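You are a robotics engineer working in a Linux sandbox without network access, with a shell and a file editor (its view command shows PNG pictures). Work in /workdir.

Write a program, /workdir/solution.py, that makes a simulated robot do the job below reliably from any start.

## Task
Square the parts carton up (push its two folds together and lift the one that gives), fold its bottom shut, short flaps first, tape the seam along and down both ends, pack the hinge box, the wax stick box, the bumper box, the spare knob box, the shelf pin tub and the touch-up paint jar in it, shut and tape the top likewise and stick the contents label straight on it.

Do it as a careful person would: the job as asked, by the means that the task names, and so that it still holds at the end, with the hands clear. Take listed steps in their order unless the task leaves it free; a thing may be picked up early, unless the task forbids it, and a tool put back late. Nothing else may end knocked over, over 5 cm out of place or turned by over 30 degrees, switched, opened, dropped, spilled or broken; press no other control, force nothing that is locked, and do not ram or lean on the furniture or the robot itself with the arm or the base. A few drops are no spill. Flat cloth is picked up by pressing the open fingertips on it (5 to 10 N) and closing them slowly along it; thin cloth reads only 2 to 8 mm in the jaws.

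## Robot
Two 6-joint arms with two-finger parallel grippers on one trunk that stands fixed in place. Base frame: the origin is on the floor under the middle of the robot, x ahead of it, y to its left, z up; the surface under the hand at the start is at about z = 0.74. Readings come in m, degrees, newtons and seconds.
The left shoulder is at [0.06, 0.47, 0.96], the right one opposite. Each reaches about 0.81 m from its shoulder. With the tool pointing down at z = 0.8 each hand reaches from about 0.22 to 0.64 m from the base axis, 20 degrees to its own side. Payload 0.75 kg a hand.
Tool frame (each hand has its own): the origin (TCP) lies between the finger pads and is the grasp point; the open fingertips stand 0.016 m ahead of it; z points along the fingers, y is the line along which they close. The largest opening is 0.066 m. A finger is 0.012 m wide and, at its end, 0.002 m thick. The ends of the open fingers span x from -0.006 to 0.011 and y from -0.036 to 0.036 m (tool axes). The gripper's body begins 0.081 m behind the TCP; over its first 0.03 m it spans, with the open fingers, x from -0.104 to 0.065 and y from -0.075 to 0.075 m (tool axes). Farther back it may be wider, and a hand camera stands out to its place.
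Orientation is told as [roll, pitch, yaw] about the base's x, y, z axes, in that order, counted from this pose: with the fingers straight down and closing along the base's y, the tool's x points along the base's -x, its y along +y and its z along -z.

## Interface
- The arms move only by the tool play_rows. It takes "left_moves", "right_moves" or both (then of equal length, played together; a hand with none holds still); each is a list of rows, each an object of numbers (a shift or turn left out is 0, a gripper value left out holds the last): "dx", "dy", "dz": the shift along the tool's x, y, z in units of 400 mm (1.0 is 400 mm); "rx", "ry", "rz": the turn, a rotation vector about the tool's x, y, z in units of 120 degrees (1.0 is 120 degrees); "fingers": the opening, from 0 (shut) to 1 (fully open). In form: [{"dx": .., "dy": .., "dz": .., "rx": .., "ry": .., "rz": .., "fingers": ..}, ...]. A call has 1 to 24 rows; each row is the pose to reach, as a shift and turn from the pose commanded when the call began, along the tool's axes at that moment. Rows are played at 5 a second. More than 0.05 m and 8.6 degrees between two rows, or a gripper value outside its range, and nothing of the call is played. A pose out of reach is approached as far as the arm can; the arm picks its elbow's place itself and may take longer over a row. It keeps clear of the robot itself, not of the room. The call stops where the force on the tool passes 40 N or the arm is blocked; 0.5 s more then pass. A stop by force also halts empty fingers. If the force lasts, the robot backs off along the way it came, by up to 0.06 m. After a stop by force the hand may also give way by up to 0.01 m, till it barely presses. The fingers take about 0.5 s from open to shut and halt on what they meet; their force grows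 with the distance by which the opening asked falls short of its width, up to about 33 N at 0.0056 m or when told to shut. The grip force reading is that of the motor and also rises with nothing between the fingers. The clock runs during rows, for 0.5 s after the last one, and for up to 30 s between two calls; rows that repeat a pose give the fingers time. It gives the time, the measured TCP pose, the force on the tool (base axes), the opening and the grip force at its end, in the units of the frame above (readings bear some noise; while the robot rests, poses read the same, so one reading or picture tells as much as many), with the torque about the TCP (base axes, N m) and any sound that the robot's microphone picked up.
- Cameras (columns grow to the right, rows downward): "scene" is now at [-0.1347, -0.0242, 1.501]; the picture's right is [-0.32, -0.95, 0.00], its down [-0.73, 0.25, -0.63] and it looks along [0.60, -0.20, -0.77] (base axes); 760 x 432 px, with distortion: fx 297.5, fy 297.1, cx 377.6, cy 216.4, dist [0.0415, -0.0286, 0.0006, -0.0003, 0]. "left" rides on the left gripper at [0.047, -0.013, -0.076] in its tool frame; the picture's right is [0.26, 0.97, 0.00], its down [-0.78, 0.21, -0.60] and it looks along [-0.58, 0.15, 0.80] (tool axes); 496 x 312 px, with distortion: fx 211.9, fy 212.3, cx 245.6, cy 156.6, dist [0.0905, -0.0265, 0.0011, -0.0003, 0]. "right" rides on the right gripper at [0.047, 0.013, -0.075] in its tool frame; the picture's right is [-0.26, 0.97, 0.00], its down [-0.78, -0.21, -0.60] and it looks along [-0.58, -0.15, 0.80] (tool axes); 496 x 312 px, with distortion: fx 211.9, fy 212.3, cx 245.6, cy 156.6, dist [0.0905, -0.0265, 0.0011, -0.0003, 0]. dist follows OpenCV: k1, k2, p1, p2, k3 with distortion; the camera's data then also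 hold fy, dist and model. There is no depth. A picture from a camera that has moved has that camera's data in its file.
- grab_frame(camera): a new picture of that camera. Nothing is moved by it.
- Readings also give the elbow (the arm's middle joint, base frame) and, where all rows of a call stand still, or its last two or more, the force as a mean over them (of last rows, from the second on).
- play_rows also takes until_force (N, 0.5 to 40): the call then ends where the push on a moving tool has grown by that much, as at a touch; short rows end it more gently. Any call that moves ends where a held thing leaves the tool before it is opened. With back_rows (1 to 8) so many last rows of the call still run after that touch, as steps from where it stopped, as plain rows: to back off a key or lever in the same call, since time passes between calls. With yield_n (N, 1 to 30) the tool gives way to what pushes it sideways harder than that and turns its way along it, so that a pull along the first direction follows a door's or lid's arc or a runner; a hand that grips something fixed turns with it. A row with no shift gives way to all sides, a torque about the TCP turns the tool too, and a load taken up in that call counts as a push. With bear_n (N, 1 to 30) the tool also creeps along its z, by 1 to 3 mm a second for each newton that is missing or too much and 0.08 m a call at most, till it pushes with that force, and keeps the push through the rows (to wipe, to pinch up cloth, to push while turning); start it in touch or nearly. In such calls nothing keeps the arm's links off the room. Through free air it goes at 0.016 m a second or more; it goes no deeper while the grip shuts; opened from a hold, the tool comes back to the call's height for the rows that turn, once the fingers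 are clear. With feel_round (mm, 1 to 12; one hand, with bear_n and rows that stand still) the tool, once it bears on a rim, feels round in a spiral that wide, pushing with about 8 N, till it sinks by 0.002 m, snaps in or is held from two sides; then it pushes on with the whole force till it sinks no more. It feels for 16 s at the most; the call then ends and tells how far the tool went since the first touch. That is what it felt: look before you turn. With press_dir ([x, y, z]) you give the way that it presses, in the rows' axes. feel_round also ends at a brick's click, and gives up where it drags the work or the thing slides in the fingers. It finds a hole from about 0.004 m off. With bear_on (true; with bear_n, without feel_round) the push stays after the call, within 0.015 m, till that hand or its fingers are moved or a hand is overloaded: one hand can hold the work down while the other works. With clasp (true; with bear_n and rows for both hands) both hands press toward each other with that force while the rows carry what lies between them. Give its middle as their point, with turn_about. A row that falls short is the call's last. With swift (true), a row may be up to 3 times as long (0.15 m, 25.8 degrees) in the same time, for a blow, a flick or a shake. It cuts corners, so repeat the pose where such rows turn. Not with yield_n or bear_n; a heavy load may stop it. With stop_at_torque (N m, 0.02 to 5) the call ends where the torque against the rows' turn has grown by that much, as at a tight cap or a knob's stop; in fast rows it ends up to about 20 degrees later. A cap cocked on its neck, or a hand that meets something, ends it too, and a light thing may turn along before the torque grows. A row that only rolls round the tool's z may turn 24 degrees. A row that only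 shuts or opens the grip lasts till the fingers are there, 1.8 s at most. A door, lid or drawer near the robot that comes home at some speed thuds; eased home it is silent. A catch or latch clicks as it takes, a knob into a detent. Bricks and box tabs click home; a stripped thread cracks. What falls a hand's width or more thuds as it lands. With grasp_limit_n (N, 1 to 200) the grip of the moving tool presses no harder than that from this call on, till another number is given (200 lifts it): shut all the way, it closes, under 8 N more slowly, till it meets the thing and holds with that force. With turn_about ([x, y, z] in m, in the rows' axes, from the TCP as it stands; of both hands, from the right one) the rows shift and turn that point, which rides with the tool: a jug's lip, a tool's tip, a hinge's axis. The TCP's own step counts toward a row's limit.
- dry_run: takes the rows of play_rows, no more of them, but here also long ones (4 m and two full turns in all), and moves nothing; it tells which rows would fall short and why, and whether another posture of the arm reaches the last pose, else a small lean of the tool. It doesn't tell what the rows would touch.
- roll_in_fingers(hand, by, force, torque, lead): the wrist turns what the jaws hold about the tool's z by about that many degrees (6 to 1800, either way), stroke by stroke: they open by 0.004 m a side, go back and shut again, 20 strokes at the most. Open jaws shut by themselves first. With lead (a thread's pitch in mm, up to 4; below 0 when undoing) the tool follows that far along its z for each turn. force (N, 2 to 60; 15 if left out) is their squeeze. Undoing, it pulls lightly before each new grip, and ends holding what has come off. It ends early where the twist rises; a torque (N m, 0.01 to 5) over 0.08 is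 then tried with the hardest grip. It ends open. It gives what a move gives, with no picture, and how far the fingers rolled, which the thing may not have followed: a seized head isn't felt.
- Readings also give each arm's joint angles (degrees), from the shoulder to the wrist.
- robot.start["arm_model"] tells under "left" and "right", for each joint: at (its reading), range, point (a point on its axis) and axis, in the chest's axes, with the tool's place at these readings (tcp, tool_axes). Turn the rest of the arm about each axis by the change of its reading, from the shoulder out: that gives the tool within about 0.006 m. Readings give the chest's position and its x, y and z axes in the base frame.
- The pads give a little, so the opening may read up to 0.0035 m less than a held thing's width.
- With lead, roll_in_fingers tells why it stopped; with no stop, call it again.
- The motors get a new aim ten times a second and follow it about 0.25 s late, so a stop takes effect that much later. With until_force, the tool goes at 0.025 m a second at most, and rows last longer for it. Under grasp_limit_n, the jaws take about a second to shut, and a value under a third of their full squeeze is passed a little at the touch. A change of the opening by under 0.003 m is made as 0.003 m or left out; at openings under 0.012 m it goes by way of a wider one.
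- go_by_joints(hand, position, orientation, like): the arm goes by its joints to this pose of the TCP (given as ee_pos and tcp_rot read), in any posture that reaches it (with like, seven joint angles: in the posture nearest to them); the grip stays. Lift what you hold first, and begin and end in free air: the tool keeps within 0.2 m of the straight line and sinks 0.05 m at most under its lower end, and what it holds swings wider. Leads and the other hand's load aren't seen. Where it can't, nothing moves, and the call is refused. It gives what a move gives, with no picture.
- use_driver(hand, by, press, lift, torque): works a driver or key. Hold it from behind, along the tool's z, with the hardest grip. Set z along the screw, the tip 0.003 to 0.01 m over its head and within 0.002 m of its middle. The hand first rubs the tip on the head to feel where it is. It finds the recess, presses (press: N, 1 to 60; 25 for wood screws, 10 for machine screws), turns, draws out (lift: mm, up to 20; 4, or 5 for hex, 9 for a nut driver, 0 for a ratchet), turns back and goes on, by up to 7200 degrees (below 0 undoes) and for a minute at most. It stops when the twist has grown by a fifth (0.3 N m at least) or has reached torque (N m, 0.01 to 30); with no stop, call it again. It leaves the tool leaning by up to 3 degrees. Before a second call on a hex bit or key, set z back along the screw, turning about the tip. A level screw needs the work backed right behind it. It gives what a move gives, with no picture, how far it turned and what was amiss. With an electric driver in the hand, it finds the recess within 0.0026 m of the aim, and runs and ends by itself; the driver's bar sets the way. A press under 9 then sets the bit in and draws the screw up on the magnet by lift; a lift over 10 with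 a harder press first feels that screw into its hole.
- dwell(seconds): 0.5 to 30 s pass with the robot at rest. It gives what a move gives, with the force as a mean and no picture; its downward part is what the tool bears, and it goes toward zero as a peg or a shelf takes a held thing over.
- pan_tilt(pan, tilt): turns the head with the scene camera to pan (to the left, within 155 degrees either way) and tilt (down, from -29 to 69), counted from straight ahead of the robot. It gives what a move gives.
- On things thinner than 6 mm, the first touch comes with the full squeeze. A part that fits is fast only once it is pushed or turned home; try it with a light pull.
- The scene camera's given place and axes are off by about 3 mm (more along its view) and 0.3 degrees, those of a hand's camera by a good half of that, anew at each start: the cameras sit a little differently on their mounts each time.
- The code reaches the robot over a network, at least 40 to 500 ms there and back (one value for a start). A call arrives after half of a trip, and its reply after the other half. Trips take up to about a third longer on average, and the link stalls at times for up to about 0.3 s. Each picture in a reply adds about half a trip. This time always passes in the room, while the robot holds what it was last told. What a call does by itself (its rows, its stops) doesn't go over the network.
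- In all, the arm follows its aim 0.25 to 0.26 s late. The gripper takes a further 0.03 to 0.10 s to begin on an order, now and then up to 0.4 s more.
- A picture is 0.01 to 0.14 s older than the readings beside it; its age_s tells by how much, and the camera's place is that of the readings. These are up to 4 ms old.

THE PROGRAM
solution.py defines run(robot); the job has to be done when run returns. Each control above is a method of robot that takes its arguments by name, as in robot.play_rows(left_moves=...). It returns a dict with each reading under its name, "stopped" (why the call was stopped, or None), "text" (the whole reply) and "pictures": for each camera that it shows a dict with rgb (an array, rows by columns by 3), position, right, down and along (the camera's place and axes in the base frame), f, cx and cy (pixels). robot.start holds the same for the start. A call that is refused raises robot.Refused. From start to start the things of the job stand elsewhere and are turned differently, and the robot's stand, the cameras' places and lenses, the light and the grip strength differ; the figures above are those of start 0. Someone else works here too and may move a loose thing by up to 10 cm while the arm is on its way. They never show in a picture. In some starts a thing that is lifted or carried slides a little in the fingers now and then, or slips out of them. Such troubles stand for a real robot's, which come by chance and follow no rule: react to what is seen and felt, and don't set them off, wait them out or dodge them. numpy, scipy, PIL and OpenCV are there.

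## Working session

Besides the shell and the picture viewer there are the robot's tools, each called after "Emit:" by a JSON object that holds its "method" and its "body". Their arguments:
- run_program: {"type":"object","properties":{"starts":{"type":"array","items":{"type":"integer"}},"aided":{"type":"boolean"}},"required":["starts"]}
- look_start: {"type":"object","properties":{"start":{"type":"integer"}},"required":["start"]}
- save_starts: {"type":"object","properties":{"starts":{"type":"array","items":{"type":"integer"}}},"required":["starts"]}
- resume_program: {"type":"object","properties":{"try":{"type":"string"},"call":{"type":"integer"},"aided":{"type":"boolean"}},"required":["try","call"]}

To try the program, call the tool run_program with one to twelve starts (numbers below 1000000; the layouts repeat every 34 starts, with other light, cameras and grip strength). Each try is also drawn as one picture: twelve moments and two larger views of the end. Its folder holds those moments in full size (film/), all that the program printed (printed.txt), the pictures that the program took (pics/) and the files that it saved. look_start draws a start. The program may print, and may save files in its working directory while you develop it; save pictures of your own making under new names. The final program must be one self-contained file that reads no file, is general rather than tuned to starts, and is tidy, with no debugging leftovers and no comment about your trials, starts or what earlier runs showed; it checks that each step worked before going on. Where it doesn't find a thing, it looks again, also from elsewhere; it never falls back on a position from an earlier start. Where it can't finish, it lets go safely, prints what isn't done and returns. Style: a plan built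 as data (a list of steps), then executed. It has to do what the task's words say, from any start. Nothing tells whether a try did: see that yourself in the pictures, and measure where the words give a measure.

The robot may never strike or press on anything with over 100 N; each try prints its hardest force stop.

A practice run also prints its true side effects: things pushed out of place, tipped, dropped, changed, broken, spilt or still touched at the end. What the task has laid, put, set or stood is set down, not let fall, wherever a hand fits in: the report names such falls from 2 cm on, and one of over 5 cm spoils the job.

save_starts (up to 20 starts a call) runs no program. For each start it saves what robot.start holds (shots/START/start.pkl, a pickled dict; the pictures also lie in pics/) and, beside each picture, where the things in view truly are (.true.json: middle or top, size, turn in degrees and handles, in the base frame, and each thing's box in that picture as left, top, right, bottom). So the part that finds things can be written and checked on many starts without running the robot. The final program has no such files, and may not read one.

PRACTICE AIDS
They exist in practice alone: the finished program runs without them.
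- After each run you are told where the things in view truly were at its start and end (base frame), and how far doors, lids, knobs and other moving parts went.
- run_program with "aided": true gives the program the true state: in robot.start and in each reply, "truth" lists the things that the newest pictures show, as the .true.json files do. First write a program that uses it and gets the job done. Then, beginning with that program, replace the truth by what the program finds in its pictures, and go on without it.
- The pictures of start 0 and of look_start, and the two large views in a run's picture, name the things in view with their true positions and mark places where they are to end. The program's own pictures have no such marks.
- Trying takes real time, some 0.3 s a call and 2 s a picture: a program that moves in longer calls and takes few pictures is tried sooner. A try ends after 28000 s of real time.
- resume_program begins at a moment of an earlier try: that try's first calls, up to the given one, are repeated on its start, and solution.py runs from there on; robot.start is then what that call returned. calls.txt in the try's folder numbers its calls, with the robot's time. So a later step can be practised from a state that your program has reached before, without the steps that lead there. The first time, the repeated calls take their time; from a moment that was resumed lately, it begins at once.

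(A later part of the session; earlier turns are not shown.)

```bash
cd /workdir; cat src/ways.py; cat src/things.py | sed -n 1,126p
```

```text
# ---------------------------------------------------------------- the hands' ways, given the things' places

L, R = HANDS


def joined(*ways):
    """Ways for both hands, one after the other."""
    return {hand: sum((way[hand] for way in ways), []) for hand in HANDS}


def press_way(flat, goal, force=10):
    """The right hand's open fingertips press on the flat carton and drag it; it follows a turn only while it slides."""
    turn = goal.yaw - flat.yaw
    strokes, way = 1 + 2 * min(4, round(abs(turn) / 4)), []
    for k in range(strokes + 1):
        share, aside = k / strokes, -0.04 * Y * (k % 2 == 1 and k < strokes)
        at = Flat(flat.middle + (goal.middle - flat.middle) * share + aside, flat.yaw + (turn + np.clip(turn, -2.3, 2.3)) * share)
        way.append((*tip(at.at(-0.015, 0, 0.011), aim(at.yaw + 180, 84)), -force * Z))
    return [raised(way[0], 0.07), raised(way[0], 0.012)] + way + [raised(way[-1], 0.004), raised(way[-1], 0.07)]


def squaring_ways(flat):
    """The left hand's way as a stop at the left fold; the right one's in parts: push, lift, bend over, let back."""
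    def stop(along, up, press=0.0):
        return (*tip(flat.at(-0.205, 0.01) + along * u + up * Z, aim(flat.yaw + 15, 48, -90)), -press * Z)

    def poke(angle, push, up=0.0, press=0.0):
        """One fingertip is at the right fold and stays hooked behind it; as that rises, the other one comes down on the upper wall."""
        axes = aim(flat.yaw + 180, np.interp(angle, [40, 75], [45, 80]), np.interp(angle, [40, 85], [28, 45]))
        edge = flat.at(0.035, 0.01, 0.004) + WIDTH * (np.cos(np.radians(angle)) * u + np.sin(np.radians(angle)) * Z)
        push += np.interp(angle, [95, 135], [0, -0.006])
        up += np.interp(angle, [60, 85], [0, -0.005])
        other = axes[:, 1] * np.sign(axes[:, 1] @ (Z - u))
        return (*tip(edge - push * u + up * Z + 0.004 * axes[:, 0] + 0.034 * other, axes), -press * Z)

    u, first = flat.along, flat.angle
    left = [stop(-0.015, 0.04), stop(-0.014, -0.001, 4), stop(0.004, -0.001, 4), stop(-0.04, 0.02), stop(-0.15, 0.2)]
    rising = [(8, 0.012), (14, 0.012), (20, 0.008)] + [(angle, 0.004) for angle in range(30, 71, 10)] + [(78, 0.002, 0, 3)]
    right = [[poke(first, -0.015, 0.04), poke(first, -0.014, -0.003), poke(first, 0.012 if first < 10 else 0.002, -0.003)],
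             [poke(*point) for point in rising if point[0] > first + 3] + [poke(85, 0.001, 0, 10)],
             [poke(angle, 0, 0, np.interp(angle, [100, 130], [10, 6])) for angle in range(95, 136, 10)],
             [poke(angle, 0, up) for angle, up in ((128, 0), (118, 0.002), (108, 0.006), (100, 0.02), (100, 0.055))]]
    return left, right


def lying_tube(flat, angle=85):
    return Carton(flat.at(WIDTH / 2 * (np.cos(np.radians(angle)) - 1)), flat.yaw, LYING, shear=90 - angle)


def flattened(tube):
    return Flat(tube.centre + WIDTH / 2 * (1 - np.sin(np.radians(tube.shear))) * tube.along, tube.yaw, 90 - tube.shear)


Carry = namedtuple("Carry", "roll turn up top force")
CARRIES = {(LYING, ON_FLAPS): Carry(90, -90, 0, 0.94, 12), (ON_FLAPS, ON_FLAPS): Carry(0, 0, 0, 0.91, 12),
           (ON_FLAPS, UPRIGHT): Carry(-35, 180, -0.025, 0.94, 12), (UPRIGHT, UPRIGHT): Carry(180, 0, 0.025, 0.85, 15)}


def carry_stages(K, goal):
    """Where the clasped point goes, as (point, azimuth, roll): from the carton's place, through the air, to the goal."""
    carry = CARRIES[K.stance, goal.stance]
    start = K.centre + carry.up * K.up
    end = goal.centre + carry.up * np.cos(np.radians(carry.turn)) * Z
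    over = [(vec(*(start + (end - start) * k)[:2], carry.top), K.yaw + (goal.yaw - K.yaw) * k, carry.roll + carry.turn * k)
            for k in np.linspace(0, 1, 13)]
    return [(start, *over[0][1:])] + over + [(end, *over[-1][1:])]


def carried_surface(K, stages):
    """Points of the carton all along its way."""
    start, _, first = stages[0]
    own = K.surface() - start
    return np.vstack([p + own @ (rot(Z, az - K.yaw) @ rot(K.along, roll - first)).T for p, az, roll in stages])


def beside(stage):
    return clasp(stage[0] + 0.02 * Z, *stage[1:], 0.035)


def carry_ways(stages):
    return joined(beside(stages[0]), *(clasp(*stage) for stage in stages), beside(stages[-1]))


def clasp(point, az, roll, gap=0.0, force=0.0, skew=0.0):
    """Both hands on the carton's end walls: the left one is a pivot, the right one's two fingertips turn it."""
    u = heading(az)
    up, lean = rot(u, roll) @ Z, np.radians(6 * np.cos(np.radians(roll)))
    z = rot(Z, skew) @ (-np.cos(lean) * u - np.sin(lean) * up)
    left, right = aim(az, 7), frame(z, np.cross(z, up))
    reach = (LENGTH / 2 + BOARD + 0.001 + gap) * u
    return {L: [(*tip(point - reach + 0.006 * left[:, 0], left), force * u)],
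            R: [(*tip(point + reach - 0.002 * right[:, 0], right), -force * u)]}


def flap_ways(K, kind, first, last, effort=1.0):
    """Both hands' shut fingertips push a pair of flaps from one angle to another, against each other."""
    az, ways = K.yaw, {}
    if kind == "short":
        hands = {L: (-1, aim(az - K.shear, 60)), R: (1, aim(az - K.shear + 180, 60))}
        radii, moments, shift = [0.068, 0.05], [0, 0.3, 0.35, 0.3], 0.0
    else:
        hands = {L: (1, aim(az - 28, 42, 90)), R: (-1, aim(az + 91, 55, 180))}
        radii, moments, shift = [0.066, 0.066], [0, 0.4, 0.45, 0.3], -0.055
    for hand, (side, axes) in hands.items():
        hinge, inward = K.hinge(kind, side)
        ways[hand] = []
        for angle in np.linspace(first, last, int(abs(last - first) / 12) + 2):
            radius, moment = np.interp(angle, [60, 110], radii), np.interp(angle, [-3, 15, 45, 90], moments)
            point = on_flap(hinge + shift * K.along, inward, angle, radius, 0.006)
            ways[hand].append((*tip(point, axes), on_flap(0, inward, angle, 0, -effort * moment / radius)))
    return ways


def hold_way(K):
    """The left hand's open fingertips press one long flap each."""
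    axes = aim(K.yaw, 50)
    return [(*tip(K.at(-0.07, 0, up), axes), -force * Z) for up, force in ((0.085, 0), (0.05, 0), (0.03, 3), (0.004, 14))]


def side_hold_way(K):
    """The left hand holds the carton down beside the seam."""
    axes = aim(K.yaw - 45, 27, -90)
    return [(*tip(K.at(-0.068, across, up), axes), -force * Z) for across, up, force in ((0.08, 0.04, 0), (0.06, 0.015, 0), (0.06, 0.004, 12))]


def gun_pose(K, grip, along, up, lean, twist=0.0, push=(0, 0)):
    """The tool pose that puts the roller over the seam; the gun leans forward by lean and pushes along and down."""
    c, s = np.cos(np.radians(lean)), np.sin(np.radians(lean))
    x, y = s * K.along - c * Z, c * K.along + s * Z
    axes = rot(K.along, -twist) @ np.column_stack([x, y, np.cross(x, y)])
    return (*placed(grip, K.at(along, 0, up) - axes @ ROLLER, axes), push[0] * K.along - push[1] * Z)


def tape_ways(K, grip, force=6):
    """The roller's way in parts: to the far wall, up it, over the edge, onto the seam, along it, down the near wall and away."""
    tail, start, end, twist = (0.043, -60, 66, 14) if K.stance == UPRIGHT else (0.06, -66, 70, 0)
    parts = ([(0.17, -tail + 0.04, start), (0.16, -tail + 0.01, start), (0.14, -tail, start)],
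             [(0.133, -tail, start, 0, (-force, 0)), (0.133, -0.008, start, 0, (-force, 0))],
             [(0.145, 0.02, -40), (0.108, 0.025, 0)],
             [(0.108, 0.012, 0, 0, (0, 6)), (0.03, 0.012, 5, 0, (0, 6))],
             [(-0.108, 0.012, 10, 0, (0, 6)), (-0.115, 0.025, 25), (-0.15, 0.015, 56, twist / 3), (-0.148, -0.014, end, twist / 2)],
             [(-0.134, -0.007, end, twist / 2, (force, 0)), (-0.134, -tail - 0.003, end, twist, (force + 2, 0)),
              (-0.147, -tail, end - 10, twist), (-0.153, -0.03, 42, twist / 2), (-0.157, -0.005, 30), (-0.16, 0.03, 20), (-0.16, 0.07, 10)])
    return [[gun_pose(K, grip, *point) for point in part] for part in parts]


def gun_way(gun, grip, tilt):
    """Down to the handle; the tool is tilted sideways a little, which keeps the wrist off its limit."""
    p, axes = gun.handle + gun.axes @ grip[0], gun.axes @ rot(X, -tilt) @ grip[1]
    return [(p - back * axes[:, 2], axes) for back in (0.09, 0.04, 0)]


def raising_way(gun, grip, tilt):
    """Held out level, the gun would sink between the fingers: it is rolled up on its rim, and only then lifted."""
    rim = gun.handle + gun.axes @ RIM
    way = [(*placed(grip, rim - axes @ RIM, axes), -2.5 * Z) for axes in (gun.axes @ rot(X, -angle) for angle in np.linspace(tilt, 75, 14))]
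    return way + [raised(way[-1], 0.06)]


def righting_way(gun, goal, axes):
    """The hand takes the handle from above, carries the gun low to the goal's place and yaw, and rolls it as far as the goal."""
    grip = GUN_GRIP[0] * X + 0.003 * gun.axes[2], gun.axes.T @ axes
    guns = [Gun(gun.handle + (goal.handle - gun.handle) * k, gun.yaw + (goal.yaw - gun.yaw) * k, gun.roll) for k in np.linspace(0, 1, 13)]
    start = gun.roll if gun.roll * goal.roll >= 0 else -gun.roll
    guns += [Gun(goal.handle, goal.yaw, roll) for roll in np.linspace(start, goal.roll, 8)[1:]]
    first, *_, last = poses = [placed(grip, each.handle, each.axes) for each in guns]
    return ([(first[0] - back * axes[:, 2], axes) for back in (0.09, 0.04, 0)], [raised(pose, 0.008) for pose in poses] + [last],
            [(last[0] - back * last[1][:, 2], last[1]) for back in (0.045, 0.08)], guns)


def berth_pose(K, item, grip, along, up, inset=0.0):
    """The item leans toward the carton's middle, so that the gripper fits between the flaps, and stands on its inner edge."""
    berth = BERTHS[item.name]
    half = np.copysign(item.size[1] / 2, berth.across)
    axes = rot(K.along, 460 * berth.across) @ rot(Z, K.yaw)
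    edge = vec(*K.at(along, berth.across * (1 - inset) - half)[:2], TABLE + berth.level + up)
    return placed(grip, edge + half * axes[:, 1], axes)


def packing_way(K, item, grip, inset=0.25):
    """Over the carton, in between the flaps (nearer to the middle by inset), down, along to the berth, down onto it."""
    berth = BERTHS[item.name]
    entry = berth_pose(K, item, grip, berth.first, max(0.014, 0.055 - berth.level), inset)
    return [(vec(*entry[0][:2], 0.985), entry[1]), entry] + [
        berth_pose(K, item, grip, along, up) for along, up in ((berth.first, 0.009), (berth.last, 0.008), (berth.last, -0.001))]


def pinch_axes(yaw, turn):
    return aim(yaw + turn, 14, -90)


def pinching_way(feeder, turn):
    """The left hand takes the label by its free corner and peels it off."""
    p, axes = tip(feeder.middle + feeder.axes @ PINCH - 0.001 * Z, pinch_axes(feeder.yaw, turn))
    return [(p - back * axes[:, 2], axes) for back in (0.075, 0.04, 0)] + [
        (p + feeder.axes @ by, axes) for by in (vec(-0.01, 0, 0.02), vec(-0.03, 0, 0.06), vec(-0.04, 0.02, 0.13))]


def laying_way(K, turn):
    """The label's far end hangs down and touches first; then the rest is laid on, and the fingers draw back."""
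    axes = aim(K.yaw + turn, 8, -90)
    way = [tip(K.at(PINCH[0] + 0.016 * min(1, up / 0.05) ** 2, PINCH[1] + LABEL_ACROSS, up + 0.002), axes)
           for up in (0.1, 0.07, 0.05, 0.04, 0.03, 0.02, 0.008)]
    return way + [(way[-1][0] - back * axes[:, 2] + up * Z, axes) for back, up in ((0.035, 0), (0.085, 0.04))]


def dab_way(K, along):
    """The right hand's open fingertips press the label on."""
    axes = aim(K.yaw + 180, 55)
    return [(*tip(K.at(along, LABEL_ACROSS, up), axes), -force * Z) for up, force in ((0.045, 0), (0.022, 0), (0.007, 0), (0.002, 10))]


# ---------------------------------------------------------------- the other things of the job

HINGES, WAX, BUMPERS, KNOB, TUB, JAR = ("hinge box", "wax stick box", "bumper box", "spare knob box", "shelf pin tub",
                                        "touch-up paint jar")
ITEMS = {HINGES: ("blue", (0.078, 0.044, 0.040)), WAX: ("orange", (0.075, 0.032, 0.022)), BUMPERS: ("yellow", (0.062, 0.040, 0.020)),
         KNOB: ("green", (0.046, 0.042, 0.040)), TUB: ("grey", (0.041, 0.041, 0.034)), JAR: ("dark", (0.041, 0.041, 0.042))}


class Item:
    """A thing to pack: the middle of its underside and the direction of its length."""

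    def __init__(self, name, foot, yaw, size=None):
        self.name, self.foot, self.yaw = name, np.array(foot, float), yaw
        self.tint, self.round = ITEMS[name][0], name in (TUB, JAR)
        self.size = vec(*ITEMS[name][1]) if size is None else size

    def blocks(self):
        middle = self.foot + self.size[2] / 2 * Z
        if self.round:
            return [block(middle, self.size * [0.92, 0.38, 1], rot(Z, a)) for a in (0, 45, 90, 135)]
        return [block(middle, self.size, rot(Z, self.yaw))]

    def points(self):
        if self.round:
            return np.vstack([ring(self.foot, 0.019), ring(self.foot + self.size[2] * Z, 0.0205)])
        return corners(self.blocks()[0])

    def symmetries(self):
        turns = range(0, 360, 20) if self.round else range(0, 360, 90 if self.name == KNOB else 180)
        return [Item(self.name, self.foot, wrap(self.yaw + turn), self.size[[1, 0, 2]] if turn % 180 == 90 else self.size) for turn in turns]

    def fingers(self, spare):
        return min(1.0, (self.size[1] + spare) / FULL_OPENING)

    def grip(self, tilt, along=0.0):
        """Tool pose in the item's frame, closing across it and leaning back along it by tilt."""
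        return vec(along, 0, max(0.0195, self.size[2] - 0.015)), rot(Y, -tilt) @ DOWN

    def balls(self, grip):
        r = min(self.size[1:]) / 2
        reach = self.size / 2 - r
        centres = np.array([vec(x, y, self.size[2] / 2) for x in (-reach[0], 0, reach[0]) for y in (-reach[1], reach[1])])
        return np.column_stack([(centres - grip[0]) @ grip[1], np.full(len(centres), 1.15 * r)])


Berth = namedtuple("Berth", "first last across level tilts offset")
BERTHS = {WAX: Berth(-0.066, -0.079, 0.004, 0.007, (-12, -6), 0.0225), BUMPERS: Berth(0.072, 0.086, -0.008, 0.007, (36, 42), -0.016),
          HINGES: Berth(0.002, 0.002, -0.042, 0.006, (8, 14, 20), 0), JAR: Berth(-0.025, -0.025, 0.042, 0.005, (4, 11, 17), 0),
          TUB: Berth(0.042, 0.025, 0.042, 0.006, (20, 26), 0), KNOB: Berth(0.002, 0.002, -0.042, 0.046, (8, 14, 21), 0)}


def packing_grips(item):
    return [item.grip(tilt, BERTHS[item.name].offset) for tilt in BERTHS[item.name].tilts]


def square_grips(item):
    return [item.grip(tilt) for tilt in (0, 15, -15, 28, -28, 40, 50)]


def slanting_grips(item):
    """Grips for the edge of an arm's reach: the item rights itself between the fingers."""
    return [(p + abs(side) * 0.0002 * Z, rot(Z, turn) @ rot(X, side) @ axes)
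            for p, axes in map(item.grip, (20, 35, 48, 60)) for turn in (-30, -15, 0, 15, 30) for side in (-14, 0, 14)]


def placed(grip, origin, axes):
    """The tool pose for a grip on a thing whose frame has this origin and these axes."""
    return origin + axes @ grip[0], axes @ grip[1]


def raised(pose, by):
    return pose[0] + by * Z, pose[1]


LABEL, LABEL_LEVEL, LABEL_ACROSS = vec(0.114, 0.076), TABLE + 0.075, 0.044
PINCH = vec(-0.047, 0.013, 0)


class Feeder:
    """The label feeder, given by the middle of its label and the direction from the label's free edge inward."""

    def __init__(self, middle, yaw, level):
        self.middle, self.yaw, self.axes = vec(*middle[:2], level), yaw, rot(Z, yaw)

    def blocks(self):
        return [block(self.middle + self.axes @ vec(0.026, 0, -0.0375), (0.12, 0.12, 0.075), self.axes)]

    def label_blocks(self):
        return [block(self.middle, (*LABEL, 0.002), self.axes)]


ROLLER, HUB, RIM, GUN_LEVEL = vec(0.2355, -0.0348, 0), vec(0.128, 0.0286, 0.024), vec(0.128, 0.0795, -0.029), TABLE + 0.029
GUN_RED = np.vstack([ring(HUB, 0.0353)] + [corners(block((0.0075, 0, 0), (0.1245, *size))) for size in ((0.018, 0.027), (0.011, 0.034))])
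GUN_ROLL = np.vstack([ring(HUB * [1, 1, side], 0.0525) for side in (1, -1)])
GUN_HULL = np.vstack([GUN_ROLL * [1, 1, 0.029 / 0.024], GUN_RED[18:], corners(block(ROLLER, (0.025, 0.025, 0.05)))])
GUN_GRIP = (vec(0.056, 0, 0.003), aim(0, 90, 180))
GUN_BALLS = np.array([(x, 0, 0, 0.018) for x in np.linspace(-0.05, 0.08, 6)]
                     + [(*(HUB * [1, 1, 0] + 0.025 * heading(a)), 0.03) for a in range(0, 360, 60)]
                     + [(0.2376, -0.0348, z, 0.0125) for z in (-0.016, 0, 0.016)] + [(0.2, -0.02, 0, 0.02)])


def in_tool(balls, grip):
    return np.column_stack([(balls[:, :3] - grip[0]) @ grip[1], balls[:, 3]])


GUN_HELD = in_tool(GUN_BALLS, GUN_GRIP)


class Gun:
    """The tape gun on the bench: the middle of its handle, the direction from there toward the roller, and its roll about that.

    It belongs on its side, at roll 0; after a fall it may stand on either rim or lie on its other side."""

    def __init__(self, handle, yaw, roll=0):
        self.yaw, self.roll = yaw, roll
        self.axes = rot(Z, yaw) @ rot(Y, -np.interp(roll, [-110, -90, -70, 70, 90, 110], [0, 21, 0, 0, 7, 0])) @ rot(X, roll)
        self.handle = vec(*handle[:2], TABLE - (GUN_HULL @ self.axes[2]).min())

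    def at(self, points):
        return self.handle + points @ self.axes.T

    def blocks(self):
        return [block(self.handle + self.axes @ centre, size, self.axes)
                for centre, size in ((vec(0.01, 0, 0), (0.14, 0.02, 0.036)), (vec(0.165, 0.017, 0), (0.17, 0.125, 0.058)))]
```

```bash
cd /workdir; sed -n 312,452p runs/093_start116/log.txt | cut -c1-220
```

```text
#609 in l p[ 0.333 -0.011  0.825] e[ 1.  0. -1.] dq[ 0.1  0.1  0.  -0.  -0.1  0.1] F[  9. -12.  -2.] o0.0412
#611 at l p[ 0.334 -0.012  0.821] e[ 1. -0.  5.] dq[-0.  -0.6  0.1  0.2  0.1  0.1] F[-3.  6. -0.] o0.0412
  inside 0.9705882352941176
   IN spare knob box du-1 da1 yaw1 tilt3 [44. 86.]
KEEP 19 pack the spare knob box time 1161.0 n 617
== 20 fold the top shut, short flaps first t=1161 real 958
#618 see carton at [ 0.363 -0.004] -79.4 sh 1 fl [ 2. -1.] err [ 2. -2. -0.] -0.3 sh 1.7 true 0 0 0 -2 [0.98]
  best 0.0118 57
  goal [ 0.402 -0.125  0.792] -64
#619 see carton at [ 0.363 -0.004] -79.4 sh 1 fl [ 2. -1.] err [ 2. -2. -0.] -0.3 sh 1.8 true 0 0 0 -2 [0.99]
#626 see carton at [ 0.363 -0.004] -79.3 sh 2 fl [ 2. -1.] err [ 2. -2. -0.] -0.3 sh 2.0 true 0 0 [0.98]
#631  l p[0.338 0.135 0.813] e[ 2. -0. -0.] dq[ 0.1  0.3 -0.4  0.1 -0.2  0. ] F[-4. 18. -1.] o0.0
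#631  r p[ 0.388 -0.142  0.82 ] e[-1.  1. -1.] dq[ 0.2  0.1 -0.1 -0.1 -0.   0.3] F[  3. -16.  -1.] o0.056
#631  C[0.448, 0.012, 0.792] y-79 t90 lb=90 rb=90 lw=90 rw=90 
   box c[ 0.362 -0.005  0.818] u[ 0.18 -0.98  0.  ] a[0.01 0.01 1.  ] th90 n7 res2.3
#633  l p[0.343 0.002 0.844] e[ 3. -0. -2.] dq[ 0.3  0.4 -0.5  0.2  0.3  0.1] F[-9. 19. -0.] o0.0
#633  r p[ 0.462 -0.253  0.851] e[-2. -2. -3.] dq[-0.2 -0.   0.6 -0.4 -0.4 -0.1] F[ -4. -16.  -0.] o0.056
   box c[ 0.403 -0.126  0.823] u[ 0.43 -0.9  -0.  ] a[ 0. -0.  1.] th90 n8 res2.3
#637 see carton at [ 0.405 -0.126] -64.0 sh 1 fl [ 0. -1.] err [ 1.  0. -0.] 0.5 sh 1.2 true 0 0 [0.99]
#638 see carton at [ 0.405 -0.125] -64.0 sh 1 fl [ 0. -1.] err [ 1.  1. -0.] 0.6 sh 1.4 true 0 0 [0.99]
#648 see carton at [ 0.405 -0.125] -63.9 sh 1 fl [ 0. -1.] err [ 2.  1. -0.] 0.7 sh 1.2 true 0 0 0 -2 [1.]
#651  l p[ 0.36  -0.036  0.914] e[-1. -0.  0.] dq[ 0.  -0.   0.  -0.4  0.1  0.7] F[-7. 12. -0.] o0.0
#651  r p[ 0.451 -0.218  0.912] e[ 1. -2. -2.] dq[-0.2  0.3 -0.3 -0.5  0.3  0.5] F[ 2. -4. -1.] o0.0
#651  C[0.482, -0.088, 0.793] y-64 t90 rb=90 rt=27 lt=29 rw=90 lw=90 
#652  l p[ 0.374 -0.063  0.87 ] e[-0. -1.  1.] dq[ 0.1 -0.  -0.  -0.5 -0.1  0.6] F[ 2. -6.  4.] o0.0
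#652  r p[ 0.435 -0.186  0.867] e[-2.  2. -2.] dq[ 0.3  0.3 -0.1  0.1  0.1  0.1] F[3. 2. 3.] o0.0
#652  C[0.482, -0.088, 0.792] y-64 t90 rb=90 rt=82 lt=79 rw=90 lw=90 
#653  l p[ 0.365 -0.045  0.822] e[ 0. -3.  4.] dq[-0.  -0.2 -0.2 -0.4 -0.3 -0.1] F[  8. -18.   4.] o0.0
#653  r p[ 0.441 -0.199  0.824] e[-5.  9.  6.] dq[ 0.9 -0.5 -0.1  0.9  0.6  0.4] F[-7.  7.  9.] o0.0
#653  C[0.482, -0.088, 0.792] y-64 t90 lb=90 rb=90 rt=132 lt=139 lw=90 rw=90 
#654  C[0.482, -0.088, 0.792] y-64 t90 lb=90 rb=90 fb=90 lt=139 rt=132 lw=90 rw=90 
#657 see carton at [ 0.405 -0.126] -64.2 sh 0 fl [86. -1.] err [1. 0. 0.] 0.3 sh 0.9 true 84 80 0 -1 [0.99]
#658 see carton at [ 0.405 -0.126] -64.2 sh 0 fl [86. -1.] err [2. 0. 0.] 0.3 sh 0.8 true 84 80 0 -1 [0.99]
#666 see carton at [ 0.405 -0.126] -64.4 sh 0 fl [86. -1.] err [ 1. -0. -0.] 0.2 sh 0.7 true 84 80 0 -1 [0.99]
#669  l p[ 0.456 -0.026  0.914] e[22. 14.  0.] dq[ 2.1  0.1 -0.3  0.5  0.8  0.2] F[ 9. 10.  2.] o0.0
#669  r p[ 0.307 -0.104  0.909] e[-13.   2.  -7.] dq[1.5 0.3 0.6 1.3 0.5 0. ] F[-20. -10.   4.] o0.0
#669  C[0.491, -0.086, 0.792] y-68 t90 bb=90 bt=13 ft=17 lt=84 rt=80 lw=90 
Trouble: the long flaps jam
#678 see carton at [ 0.405 -0.121] -64.7 sh 0 fl [84.  2.] [0.99]
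#679 see carton at [ 0.404 -0.121] -65.1 sh 0 fl [84.  2.] [0.99]
#680 see carton at [ 0.404 -0.121] -65.1 sh 0 fl [84.  2.] [0.99]
#683 see carton at [ 0.405 -0.121] -65.3 sh 0 fl [84.  2.] err [-1. -0. -0.] 0.0 sh 0.6 true 84 80 1 4 [0.99]
#687  l p[ 0.363 -0.031  0.912] e[ 0. -1. -2.] dq[ 0.1  0.3 -0.1 -0.4 -0.1  0.3] F[-3.  6. -1.] o0.0
#687  r p[ 0.442 -0.207  0.911] e[-5.  5. -3.] dq[ 0.6  0.3  0.3  0.5 -0.  -0. ] F[-1.  1. -1.] o0.0
#687  C[0.484, -0.084, 0.792] y-65 t90 rb=90 rt=80 lt=84 ft=4 rw=90 lw=90 
#688  l p[ 0.372 -0.055  0.859] e[-3.  2. -9.] dq[-0.   0.5  0.6 -0.3 -0.3  0.5] F[ 1. -2.  1.] o0.0
#688  r p[ 0.43  -0.185  0.862] e[-4.  0. -7.] dq[ 0.3  0.6  0.3 -0.2  0.  -0.2] F[-3. -2. -1.] o0.0
#688  C[0.484, -0.084, 0.792] y-65 t90 lb=90 lt=90 rt=86 ft=4 lw=90 rw=90 
#689  l p[ 0.368 -0.04   0.82 ] e[ 2. -3.  2.] dq[ 0.  -0.  -0.1 -0.4 -0.9  0. ] F[  7. -12.   2.] o0.0
#689  r p[ 0.439 -0.195  0.824] e[-4. 10.  6.] dq[ 1.  -0.6  0.1  1.1  0.1 -0.1] F[-3. 10.  9.] o0.0
#689  C[0.484, -0.084, 0.792] y-65 t90 lb=90 rb=90 lt=138 rt=132 lw=90 rw=90 
#690  C[0.484, -0.084, 0.792] y-65 t90 lb=90 rb=90 lt=139 rt=132 lw=90 rw=90 
#693 see carton at [ 0.405 -0.12 ] -65.6 sh 0 fl [85.  3.] err [ 0. -0. -0.] -0.1 sh 0.5 true 84 80 1 4 [1.]
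#694 see carton at [ 0.405 -0.12 ] -65.8 sh -0 fl [85.  3.] err [ 0. -0. -0.] -0.4 sh 0.3 true 84 80 1 4 [0.99]
#702 see carton at [ 0.403 -0.121] -65.2 sh -0 fl [84.  2.] err [-2. -1. -0.] 0.3 sh 0.4 true 84 80 1 4 [0.99]
#708  l p[ 0.452 -0.023  0.925] e[19. 12. 11.] dq[ 1.8 -1.1 -0.   0.4  0.6  0.1] F[18. -1.  5.] o0.0
#708  r p[ 0.306 -0.099  0.91 ] e[-13.   1.  -6.] dq[ 1.5 -0.1  0.9  1.1  0.2 -0.4] F[-20. -14.   0.] o0.0
#708  C[0.49, -0.083, 0.792] y-68 t90 bb=90 bt=13 ft=17 lt=84 rt=80 lw=90 
   >> 709 ['stopped in row 7 (left hand): the arm was blocked (hand on something outside); the commanded pose is now the measured one']
#709  l p[0.487 0.009 0.89 ] e[-0. -0.  0.] dq[0. 0. 0. 0. 0. 0.] F[-2.  5. -3.] o0.0
#709  r p[ 0.323 -0.085  0.861] e[ 0.  0. -0.] dq[0. 0. 0. 0. 0. 0.] F[ 0.  4. -5.] o0.0
#709  C[0.522, -0.066, 0.792] y-66 t90 bb=90 lb=90 fb=90 bt=3 ft=14 lt=84 lw=89 
Trouble: the long flaps jam
#718 see carton at [ 0.426 -0.102] -65.0 sh 1 fl [85.  2.] [0.99]
#719 see carton at [ 0.426 -0.102] -65.0 sh 1 fl [85.  2.] [0.99]
  best 0.0118 57
  goal [ 0.402 -0.125  0.792] -64
#720 see carton at [ 0.426 -0.102] -65.0 sh 1 fl [85.  2.] [0.99]
#726 see carton at [ 0.427 -0.102] -64.8 sh 1 fl [85.  2.] err [-0. -0. -0.] 0.7 sh 1.4 true 84 80 [0.98]
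#731  l p[0.367 0.025 0.811] e[ 1. -1. -2.] dq[ 0.1  0.4 -0.5  0.3  0.2 -0.3] F[-9. 15. -2.] o0.0
#731  r p[ 0.485 -0.23   0.816] e[-1. -0. -4.] dq[-0.1  0.4  0.2  0.1 -0.2 -0.3] F[  5. -13.  -2.] o0.0556
#731  C[0.506, -0.066, 0.792] y-66 t90 lb=90 rb=90 fb=90 rt=80 lt=84 lw=89 rw=89 
   box c[ 0.427 -0.103  0.819] u[ 0.42 -0.91  0.03] a[-0.02  0.03  1.  ] th89 n8 res2.4
#733  l p[0.339 0.001 0.836] e[ -1.  -1. -10.] dq[-0.2  1.3 -0.6 -0.1  0.4  0. ] F[-6. 13. -5.] o0.0
#733  r p[ 0.461 -0.252  0.847] e[-2. -0. -6.] dq[ 0.   0.9 -0.1 -0.1  0.2 -0.2] F[ 14. -12.  -7.] o0.056
   box c[ 0.401 -0.126  0.82 ] u[ 0.43 -0.9   0.03] a[-0.01  0.02  1.  ] th89 n8 res2.0
#737 see carton at [ 0.402 -0.127] -64.2 sh 0 fl [84.  2.] err [-0. -1. -0.] 0.4 sh 0.6 true 84 80 [0.98]
#738 see carton at [ 0.402 -0.127] -64.2 sh 0 fl [84.  2.] err [-1. -1. -0.] 0.4 sh 0.6 true 84 80 [0.98]
#746 see carton at [ 0.402 -0.126] -64.4 sh 0 fl [85.  2.] err [-0. -0. -0.] 0.3 sh 0.7 true 84 80 1 4 [0.99]
#753  l p[ 0.36  -0.038  0.921] e[ 1. -2.  7.] dq[-0.1 -0.5 -0.2  0.2 -0.5 -0.6] F[0. 0. 0.] o0.0
#753  r p[ 0.443 -0.213  0.915] e[-3.  4.  1.] dq[ 0.5 -0.  -0.1  0.2  0.2  0. ] F[-2. -1. -1.] o0.0
#753  C[0.48, -0.088, 0.793] y-65 t90 rb=90 rt=80 lt=84 ft=4 rw=89 lw=89 
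#754  l p[ 0.37  -0.062  0.866] e[-1.  1. -3.] dq[ 0.   0.1  0.4 -0.4 -0.2  0.2] F[ 3. -6.  1.] o0.0
#754  r p[ 0.429 -0.19   0.868] e[-3. -0. -1.] dq[ 0.4 -0.3  0.4 -0.7 -0.1  0.1] F[-3. -2. -0.] o0.0
#754  C[0.48, -0.088, 0.793] y-65 t90 lb=90 rt=80 lt=84 ft=4 lw=89 rw=89 
#755  l p[ 0.363 -0.044  0.822] e[ 1. -1.  4.] dq[ 0.  -0.3 -0.1 -0.   0.1 -0.3] F[  8. -14.   4.] o0.0
#755  r p[ 0.438 -0.202  0.826] e[-4.  8.  8.] dq[ 1.  -1.1  0.2  0.3  0.1  0.1] F[-8.  6.  6.] o0.0
#755  C[0.48, -0.088, 0.792] y-65 t90 lb=90 rb=90 lt=139 rt=132 lw=89 rw=89 
#756  C[0.48, -0.088, 0.792] y-65 t90 lb=90 rb=90 lt=139 rt=132 lw=89 rw=89 
#759 see carton at [ 0.403 -0.126] -64.9 sh -0 fl [85.  2.] err [ 1.  0. -0.] -0.3 sh 0.3 true 84 80 1 4 [0.98]
#760 see carton at [ 0.403 -0.126] -64.9 sh -0 fl [84.  2.] err [ 0.  0. -0.] -0.3 sh 0.2 true 84 80 1 4 [0.99]
#769 see carton at [ 0.401 -0.127] -64.5 sh -0 fl [84.  2.] err [-1. -1. -0.] 0.1 sh 0.3 true 84 80 1 4 [1.]
#775  l p[ 0.45  -0.028  0.919] e[20. 12.  6.] dq[ 1.9 -0.5 -0.1  0.3  0.9 -0.3] F[16.  3.  3.] o0.0
#775  r p[ 0.303 -0.105  0.91 ] e[-14.   2.  -6.] dq[ 1.6 -0.   0.8  1.   0.2 -0.1] F[-20. -13.   0.] o0.0
#775  C[0.487, -0.086, 0.792] y-67 t90 bb=90 bt=12 ft=18 lt=84 rt=80 lw=89 
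   >> 776 ['stopped in row 7 (left hand): the arm was blocked (hand on something outside); the commanded pose is now the measured one']
#776  l p[0.484 0.005 0.885] e[ 0. -0.  0.] dq[0. 0. 0. 0. 0. 0.] F[-1.  6. -3.] o0.0
#776  r p[ 0.319 -0.091  0.866] e[0. 0. 0.] dq[0. 0. 0. 0. 0. 0.] F[ 1.  5. -5.] o0.0
#776  C[0.518, -0.071, 0.792] y-66 t90 bb=90 lb=90 bt=4 ft=14 lt=84 lw=89 
Trouble: the long flaps jam
#785 see carton at [ 0.427 -0.105] -64.6 sh 0 fl [85.  2.] [0.99]
#786 see carton at [ 0.426 -0.105] -64.8 sh 1 fl [85.  2.] [0.99]
  best 0.0118 57
  goal [ 0.402 -0.125  0.792] -64
#787 see carton at [ 0.426 -0.105] -64.8 sh 1 fl [85.  2.] [0.99]
#793 see carton at [ 0.427 -0.105] -64.7 sh 1 fl [84.  3.] err [-0. -0. -0.] 0.9 sh 1.2 true 84 80 [0.99]
#798  l p[0.367 0.022 0.811] e[ 1. -1. -2.] dq[-0.1  0.3 -0.3 -0.4  0.1  0. ] F[-8. 18. -0.] o0.0
#798  r p[ 0.485 -0.233  0.817] e[-2. -1. -3.] dq[-0.1  0.3  0.5  0.1 -0.1 -0.1] F[  6. -13.  -2.] o0.056
#798  C[0.506, -0.069, 0.792] y-66 t90 lb=90 rb=90 bb=90 rt=80 lt=84 lw=89 rw=89 
   box c[ 0.426 -0.106  0.819] u[ 0.42 -0.91  0.03] a[-0.01  0.03  1.  ] th89 n8 res2.3
#800  l p[0.338 0.002 0.833] e[ -1.  -0. -13.] dq[-0.   1.5 -0.6  0.4  0.3  0.1] F[-6. 12. -8.] o0.0
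#800  r p[ 0.461 -0.251  0.848] e[-3.  1. -5.] dq[ 0.1  0.5  0.4  0.  -0.1 -0.4] F[  9. -11.  -5.] o0.0564
   box c[ 0.402 -0.125  0.819] u[ 0.43 -0.9   0.04] a[-0.03  0.03  1.  ] th89 n8 res2.3
#804 see carton at [ 0.401 -0.126] -64.4 sh -0 fl [84.  3.] err [-1. -1. -0.] 0.6 sh 0.5 true 84 80 [0.97]
#805 see carton at [ 0.401 -0.127] -64.4 sh -0 fl [84.  3.] err [-1. -1. -0.] 0.6 sh 0.5 true 84 80 [0.97]
#813 see carton at [ 0.402 -0.126] -64.6 sh 0 fl [84.  2.] err [-1. -1. -0.] 0.3 sh 0.7 true 84 80 1 5 [0.99]
#819  l p[ 0.359 -0.038  0.919] e[ 0. -2.  4.] dq[-0.  -0.3 -0.1 -0.1 -0.3 -0.2] F[-2.  2. -1.] o0.0
#819  r p[ 0.44  -0.214  0.913] e[-5.  3. -1.] dq[ 0.5 -0.1  0.5  0.2  0.   0.2] F[-5. -2. -3.] o0.0
#819  C[0.481, -0.088, 0.793] y-65 t90 rb=90 rt=80 lt=84 ft=5 rw=89 lw=89 
#820  l p[ 0.371 -0.062  0.865] e[-0.  1. -4.] dq[ 0.1  0.2  0.2 -0.1 -0.   0. ] F[ 6. -9.  2.] o0.0
#820  r p[ 0.429 -0.19   0.867] e[-3. -0. -2.] dq[ 0.3 -0.1  0.4 -0.4 -0.1  0.1] F[-1. -0. -0.] o0.0
#820  C[0.481, -0.088, 0.793] y-65 t90 lb=90 lt=84 rt=81 ft=5 lw=89 rw=89 
#821  l p[ 0.364 -0.043  0.822] e[ 2. -0.  4.] dq[ 0.1 -0.4  0.1 -0.1 -0.2 -0.2] F[ 4. -6.  2.] o0.0
#821  r p[ 0.437 -0.201  0.825] e[-4.  8.  7.] dq[ 1.  -0.9  0.2  0.5  0.1  0.2] F[-6.  7.  6.] o0.0
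#821  C[0.481, -0.088, 0.792] y-65 t90 lb=90 rb=90 rt=132 lt=139 lw=89 rw=89 
#822  C[0.481, -0.088, 0.792] y-65 t90 lb=90 rb=90 lt=139 rt=132 lw=89 rw=89 
#825 see carton at [ 0.402 -0.126] -64.8 sh -0 fl [85.  3.] err [-0. -0.  0.] 0.2 sh 0.3 true 84 80 1 5 [0.98]
#826 see carton at [ 0.403 -0.126] -64.9 sh -0 fl [84.  3.] err [ 0. -0.  0.] 0.1 sh 0.2 true 84 80 1 5 [0.99]
#835 see carton at [ 0.401 -0.127] -64.6 sh -0 fl [84.  3.] err [-2. -1. -0.] 0.4 sh 0.2 true 84 80 1 5 [0.99]
#841  l p[ 0.451 -0.027  0.917] e[21. 13.  3.] dq[ 2.  -0.3  0.1  0.2  0.9  0.1] F[16.  2.  4.] o0.0
#841  r p[ 0.303 -0.103  0.912] e[-14.   4.  -4.] dq[ 1.6 -0.   0.6  1.2 -0.  -0.1] F[-20.  -6.   5.] o0.0
#841  C[0.488, -0.086, 0.792] y-68 t90 bb=90 bt=12 ft=18 lt=84 rt=80 lw=89 
   >> 842 ['stopped in row 7 (left hand): the arm was blocked (hand on something outside); the commanded pose is now the measured one']
#842  l p[0.484 0.005 0.884] e[-0.  0.  0.] dq[0. 0. 0. 0. 0. 0.] F[-1.  5. -3.] o0.0
#842  r p[ 0.319 -0.091  0.868] e[ 0.  0. -0.] dq[0. 0. 0. 0. 0. 0.] F[ 1.  4. -5.] o0.0
#842  C[0.518, -0.07, 0.792] y-65 t90 bb=90 lb=90 bt=3 ft=14 lt=84 lw=89 
Trouble: the long flaps jam
#851 see carton at [ 0.424 -0.108] -61.7 sh 0 fl [84.  3.] [0.99]
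FAILED 20
```

View /workdir/runs/093_start116/film.png

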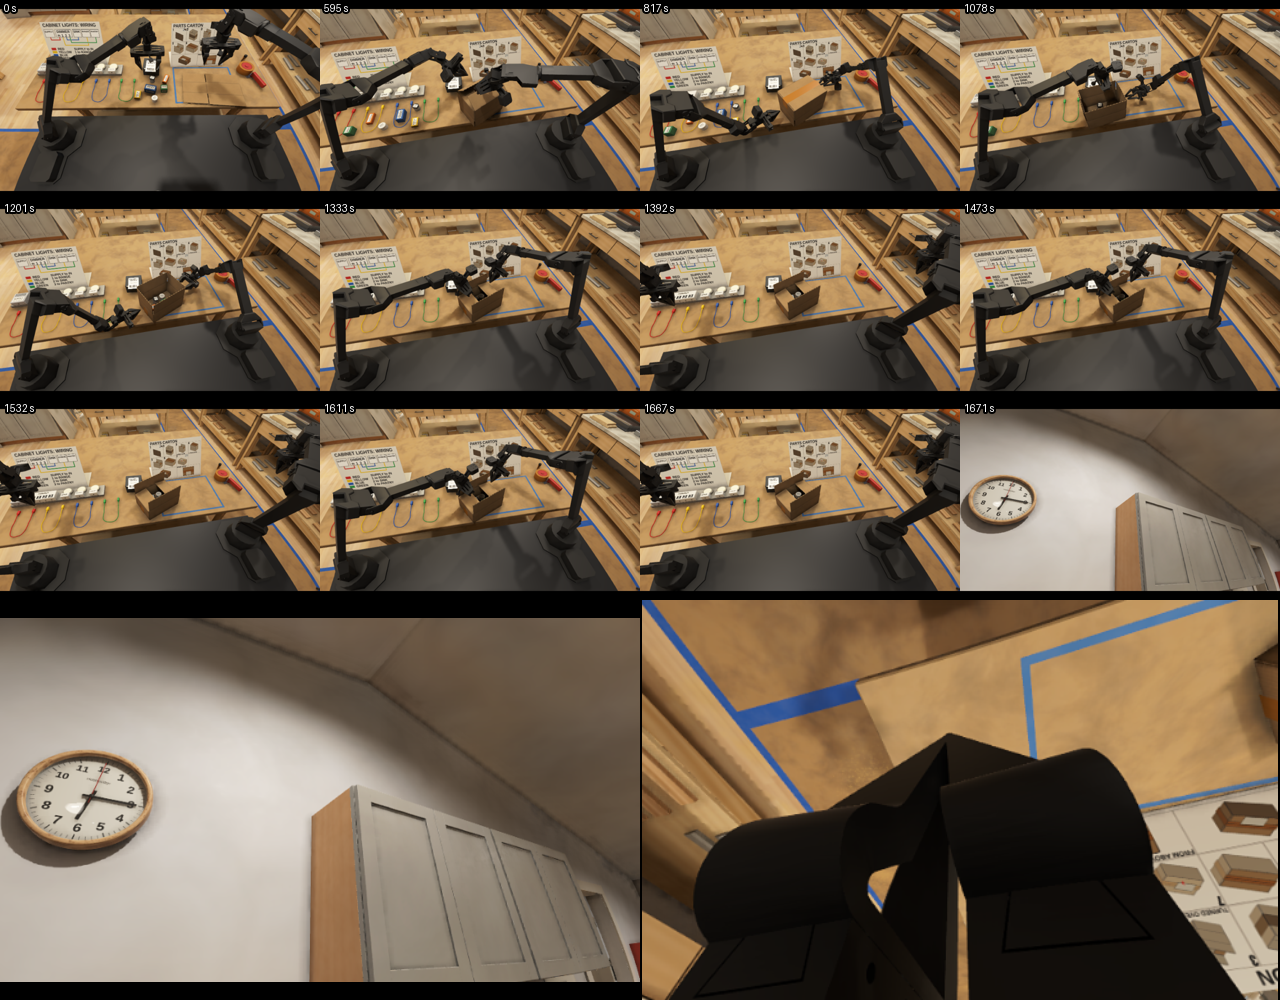

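```bash
cd /workdir; grep -n " IN " runs/093_start116/log.txt; echo; for r in 091 092 093; do grep -h " IN " runs/${r}_start*/log.txt | grep "tub\|jar" ; done | sort | cut -c1-100 | head -90; cat /tmp/w/t59.py
```

```text
245:   IN wax stick box du2 da-1 yaw-0 tilt0 [ 7. 29.]
259:   IN bumper box du0 da1 yaw0 tilt0 [ 7. 27.]
273:   IN hinge box du2 da4 yaw1 tilt3 [ 4. 47.]
287:   IN touch-up paint jar du8 da-1 yaw72 tilt5 [ 3. 49.]
301:   IN shelf pin tub du13 da-1 yaw-3 tilt0 [ 7. 41.]
315:   IN spare knob box du-1 da1 yaw1 tilt3 [44. 86.]

   IN shelf pin tub du-0 da-1 yaw41 tilt8 [ 2. 44.]
   IN shelf pin tub du-0 da-2 yaw-61 tilt7 [ 2. 43.]
   IN shelf pin tub du-0 da-2 yaw59 tilt8 [ 2. 44.]
   IN shelf pin tub du-0 da-3 yaw-0 tilt8 [ 3. 43.]
   IN shelf pin tub du-1 da-2 yaw-13 tilt4 [ 5. 42.]
   IN shelf pin tub du-1 da-2 yaw-9 tilt7 [ 3. 43.]
   IN shelf pin tub du-1 da-2 yaw6 tilt7 [ 3. 42.]
   IN shelf pin tub du-1 da-2 yaw70 tilt7 [ 3. 43.]
   IN shelf pin tub du-1 da-3 yaw-15 tilt8 [ 3. 43.]
   IN shelf pin tub du-1 da-3 yaw-9 tilt6 [ 4. 43.]
   IN shelf pin tub du-1 da-4 yaw-82 tilt8 [ 3. 43.]
   IN shelf pin tub du-1 da-4 yaw10 tilt8 [ 3. 43.]
   IN shelf pin tub du-1 da-4 yaw2 tilt8 [ 3. 43.]
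   IN shelf pin tub du-1 da-6 yaw-16 tilt8 [ 3. 44.]
   IN shelf pin tub du-2 da-4 yaw-55 tilt8 [ 2. 44.]
   IN shelf pin tub du-2 da-4 yaw69 tilt8 [ 3. 44.]
   IN shelf pin tub du-2 da-4 yaw76 tilt8 [ 3. 44.]
   IN shelf pin tub du-6 da-2 yaw56 tilt7 [ 2. 43.]
   IN shelf pin tub du0 da-2 yaw-66 tilt8 [ 2. 44.]
   IN shelf pin tub du0 da-2 yaw27 tilt8 [ 2. 44.]
   IN shelf pin tub du0 da-4 yaw17 tilt6 [ 3. 42.]
   IN shelf pin tub du1 da-1 yaw-0 tilt8 [ 3. 43.]
   IN shelf pin tub du1 da-1 yaw-33 tilt8 [ 2. 44.]
   IN shelf pin tub du1 da-2 yaw76 tilt8 [ 3. 44.]
   IN shelf pin tub du1 da-3 yaw-87 tilt6 [ 4. 42.]
   IN shelf pin tub du1 da-4 yaw-40 tilt8 [ 2. 44.]
   IN shelf pin tub du1 da-4 yaw69 tilt7 [ 4. 44.]
   IN shelf pin tub du1 da-4 yaw69 tilt8 [ 3. 43.]
   IN shelf pin tub du1 da-4 yaw88 tilt4 [ 5. 42.]
   IN shelf pin tub du1 da0 yaw72 tilt6 [ 4. 43.]
   IN shelf pin tub du1 da1 yaw-89 tilt8 [ 3. 43.]
   IN shelf pin tub du13 da-1 yaw-3 tilt0 [ 7. 41.]
   IN shelf pin tub du3 da-3 yaw69 tilt9 [ 2. 44.]
   IN touch-up paint jar du10 da-2 yaw-73 tilt6 [ 4. 51.]
   IN touch-up paint jar du3 da-2 yaw-88 tilt5 [ 3. 49.]
   IN touch-up paint jar du3 da-4 yaw2 tilt6 [ 3. 49.]
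   IN touch-up paint jar du4 da-1 yaw76 tilt5 [ 3. 50.]
   IN touch-up paint jar du4 da0 yaw-88 tilt5 [ 3. 49.]
   IN touch-up paint jar du5 da-2 yaw-8 tilt5 [ 3. 49.]
   IN touch-up paint jar du5 da-3 yaw-8 tilt0 [ 4. 46.]
   IN touch-up paint jar du5 da-3 yaw68 tilt6 [ 3. 50.]
   IN touch-up paint jar du5 da-4 yaw-6 tilt5 [ 3. 49.]
   IN touch-up paint jar du5 da-5 yaw67 tilt0 [ 3. 46.]
   IN touch-up paint jar du5 da-8 yaw42 tilt0 [ 4. 46.]
   IN touch-up paint jar du5 da0 yaw64 tilt6 [ 3. 50.]
   IN touch-up paint jar du5 da10 yaw89 tilt0 [ 3. 46.]
   IN touch-up paint jar du6 da-0 yaw-24 tilt5 [ 3. 50.]
   IN touch-up paint jar du6 da-0 yaw26 tilt5 [ 3. 50.]
   IN touch-up paint jar du6 da-1 yaw-87 tilt5 [ 3. 49.]
   IN touch-up paint jar du6 da-2 yaw2 tilt0 [ 3. 46.]
   IN touch-up paint jar du6 da-2 yaw38 tilt0 [ 3. 46.]
   IN touch-up paint jar du6 da-2 yaw62 tilt5 [ 3. 50.]
   IN touch-up paint jar du6 da-3 yaw-17 tilt0 [ 4. 46.]
   IN touch-up paint jar du6 da-4 yaw38 tilt5 [ 3. 50.]
   IN touch-up paint jar du6 da0 yaw-10 tilt5 [ 3. 49.]
   IN touch-up paint jar du6 da1 yaw-1 tilt5 [ 3. 49.]
   IN touch-up paint jar du7 da-2 yaw-31 tilt5 [ 3. 50.]
   IN touch-up paint jar du7 da-2 yaw1 tilt5 [ 3. 49.]
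   IN touch-up paint jar du7 da-3 yaw-33 tilt5 [ 3. 50.]
   IN touch-up paint jar du7 da-3 yaw-45 tilt5 [ 3. 50.]
   IN touch-up paint jar du7 da-3 yaw-89 tilt0 [ 4. 46.]
   IN touch-up paint jar du7 da-3 yaw0 tilt6 [ 3. 49.]
   IN touch-up paint jar du7 da-4 yaw42 tilt5 [ 3. 50.]
   IN touch-up paint jar du8 da-1 yaw52 tilt5 [ 3. 50.]
   IN touch-up paint jar du8 da-1 yaw72 tilt5 [ 3. 49.]
   IN touch-up paint jar du8 da-1 yaw87 tilt5 [ 3. 49.]
import glob,re,numpy as np
for f in sorted(glob.glob('/workdir/runs/08[7-9]_*/log.txt')+glob.glob('/workdir/runs/09*/log.txt')):
    s=open(f).read(); m=re.search(r'== \d+ fold the top.*?\n(.*?)(== \d+ tape|$)',s,re.S)
    if not m: continue
    ins={}
    for q in re.finditer(r'IN (\S+).*? du(\S+) da(\S+) yaw(\S+) tilt(\S+) \[(.*?)\]',s): ins[q[1][:4]]=f"{q[2]},{q[3]}" + (f" T{q[5]}" if float(q[5])>3 else '') + (f" y{q[4]}" if abs(float(q[4]))>6 and q[1][:4] in ('wax','bump','hing') else '')
    b=m[1].split('Trouble')[0]
    e=[np.array(x.split(),float) for x in re.findall(r' [lr] p\[.*?\] e\[(.*?)\]',b)]
    C=re.findall(r'C\[.*',b)
    g=lambda c,k:(re.search(k+r'=(\S+)',c) or [0,'?'])[1]
    if len(C)<5: continue
    print(f.split('/')[-2][:3],f.split('/')[-2][9:],'lt/rt',g(C[3],'lt'),g(C[3],'rt'),'ez',e[4][2],e[5][2],'long: lag',np.linalg.norm(e[6]).round(),np.linalg.norm(e[7]).round(),'bt/ft',g(C[4],'bt'),g(C[4],'ft'),*( ['lag2',np.linalg.norm(e[8]).round(),np.linalg.norm(e[9]).round()] if len(e)>9 else []),' '.join(f'{k}:{v}' for k,v in ins.items()))
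```

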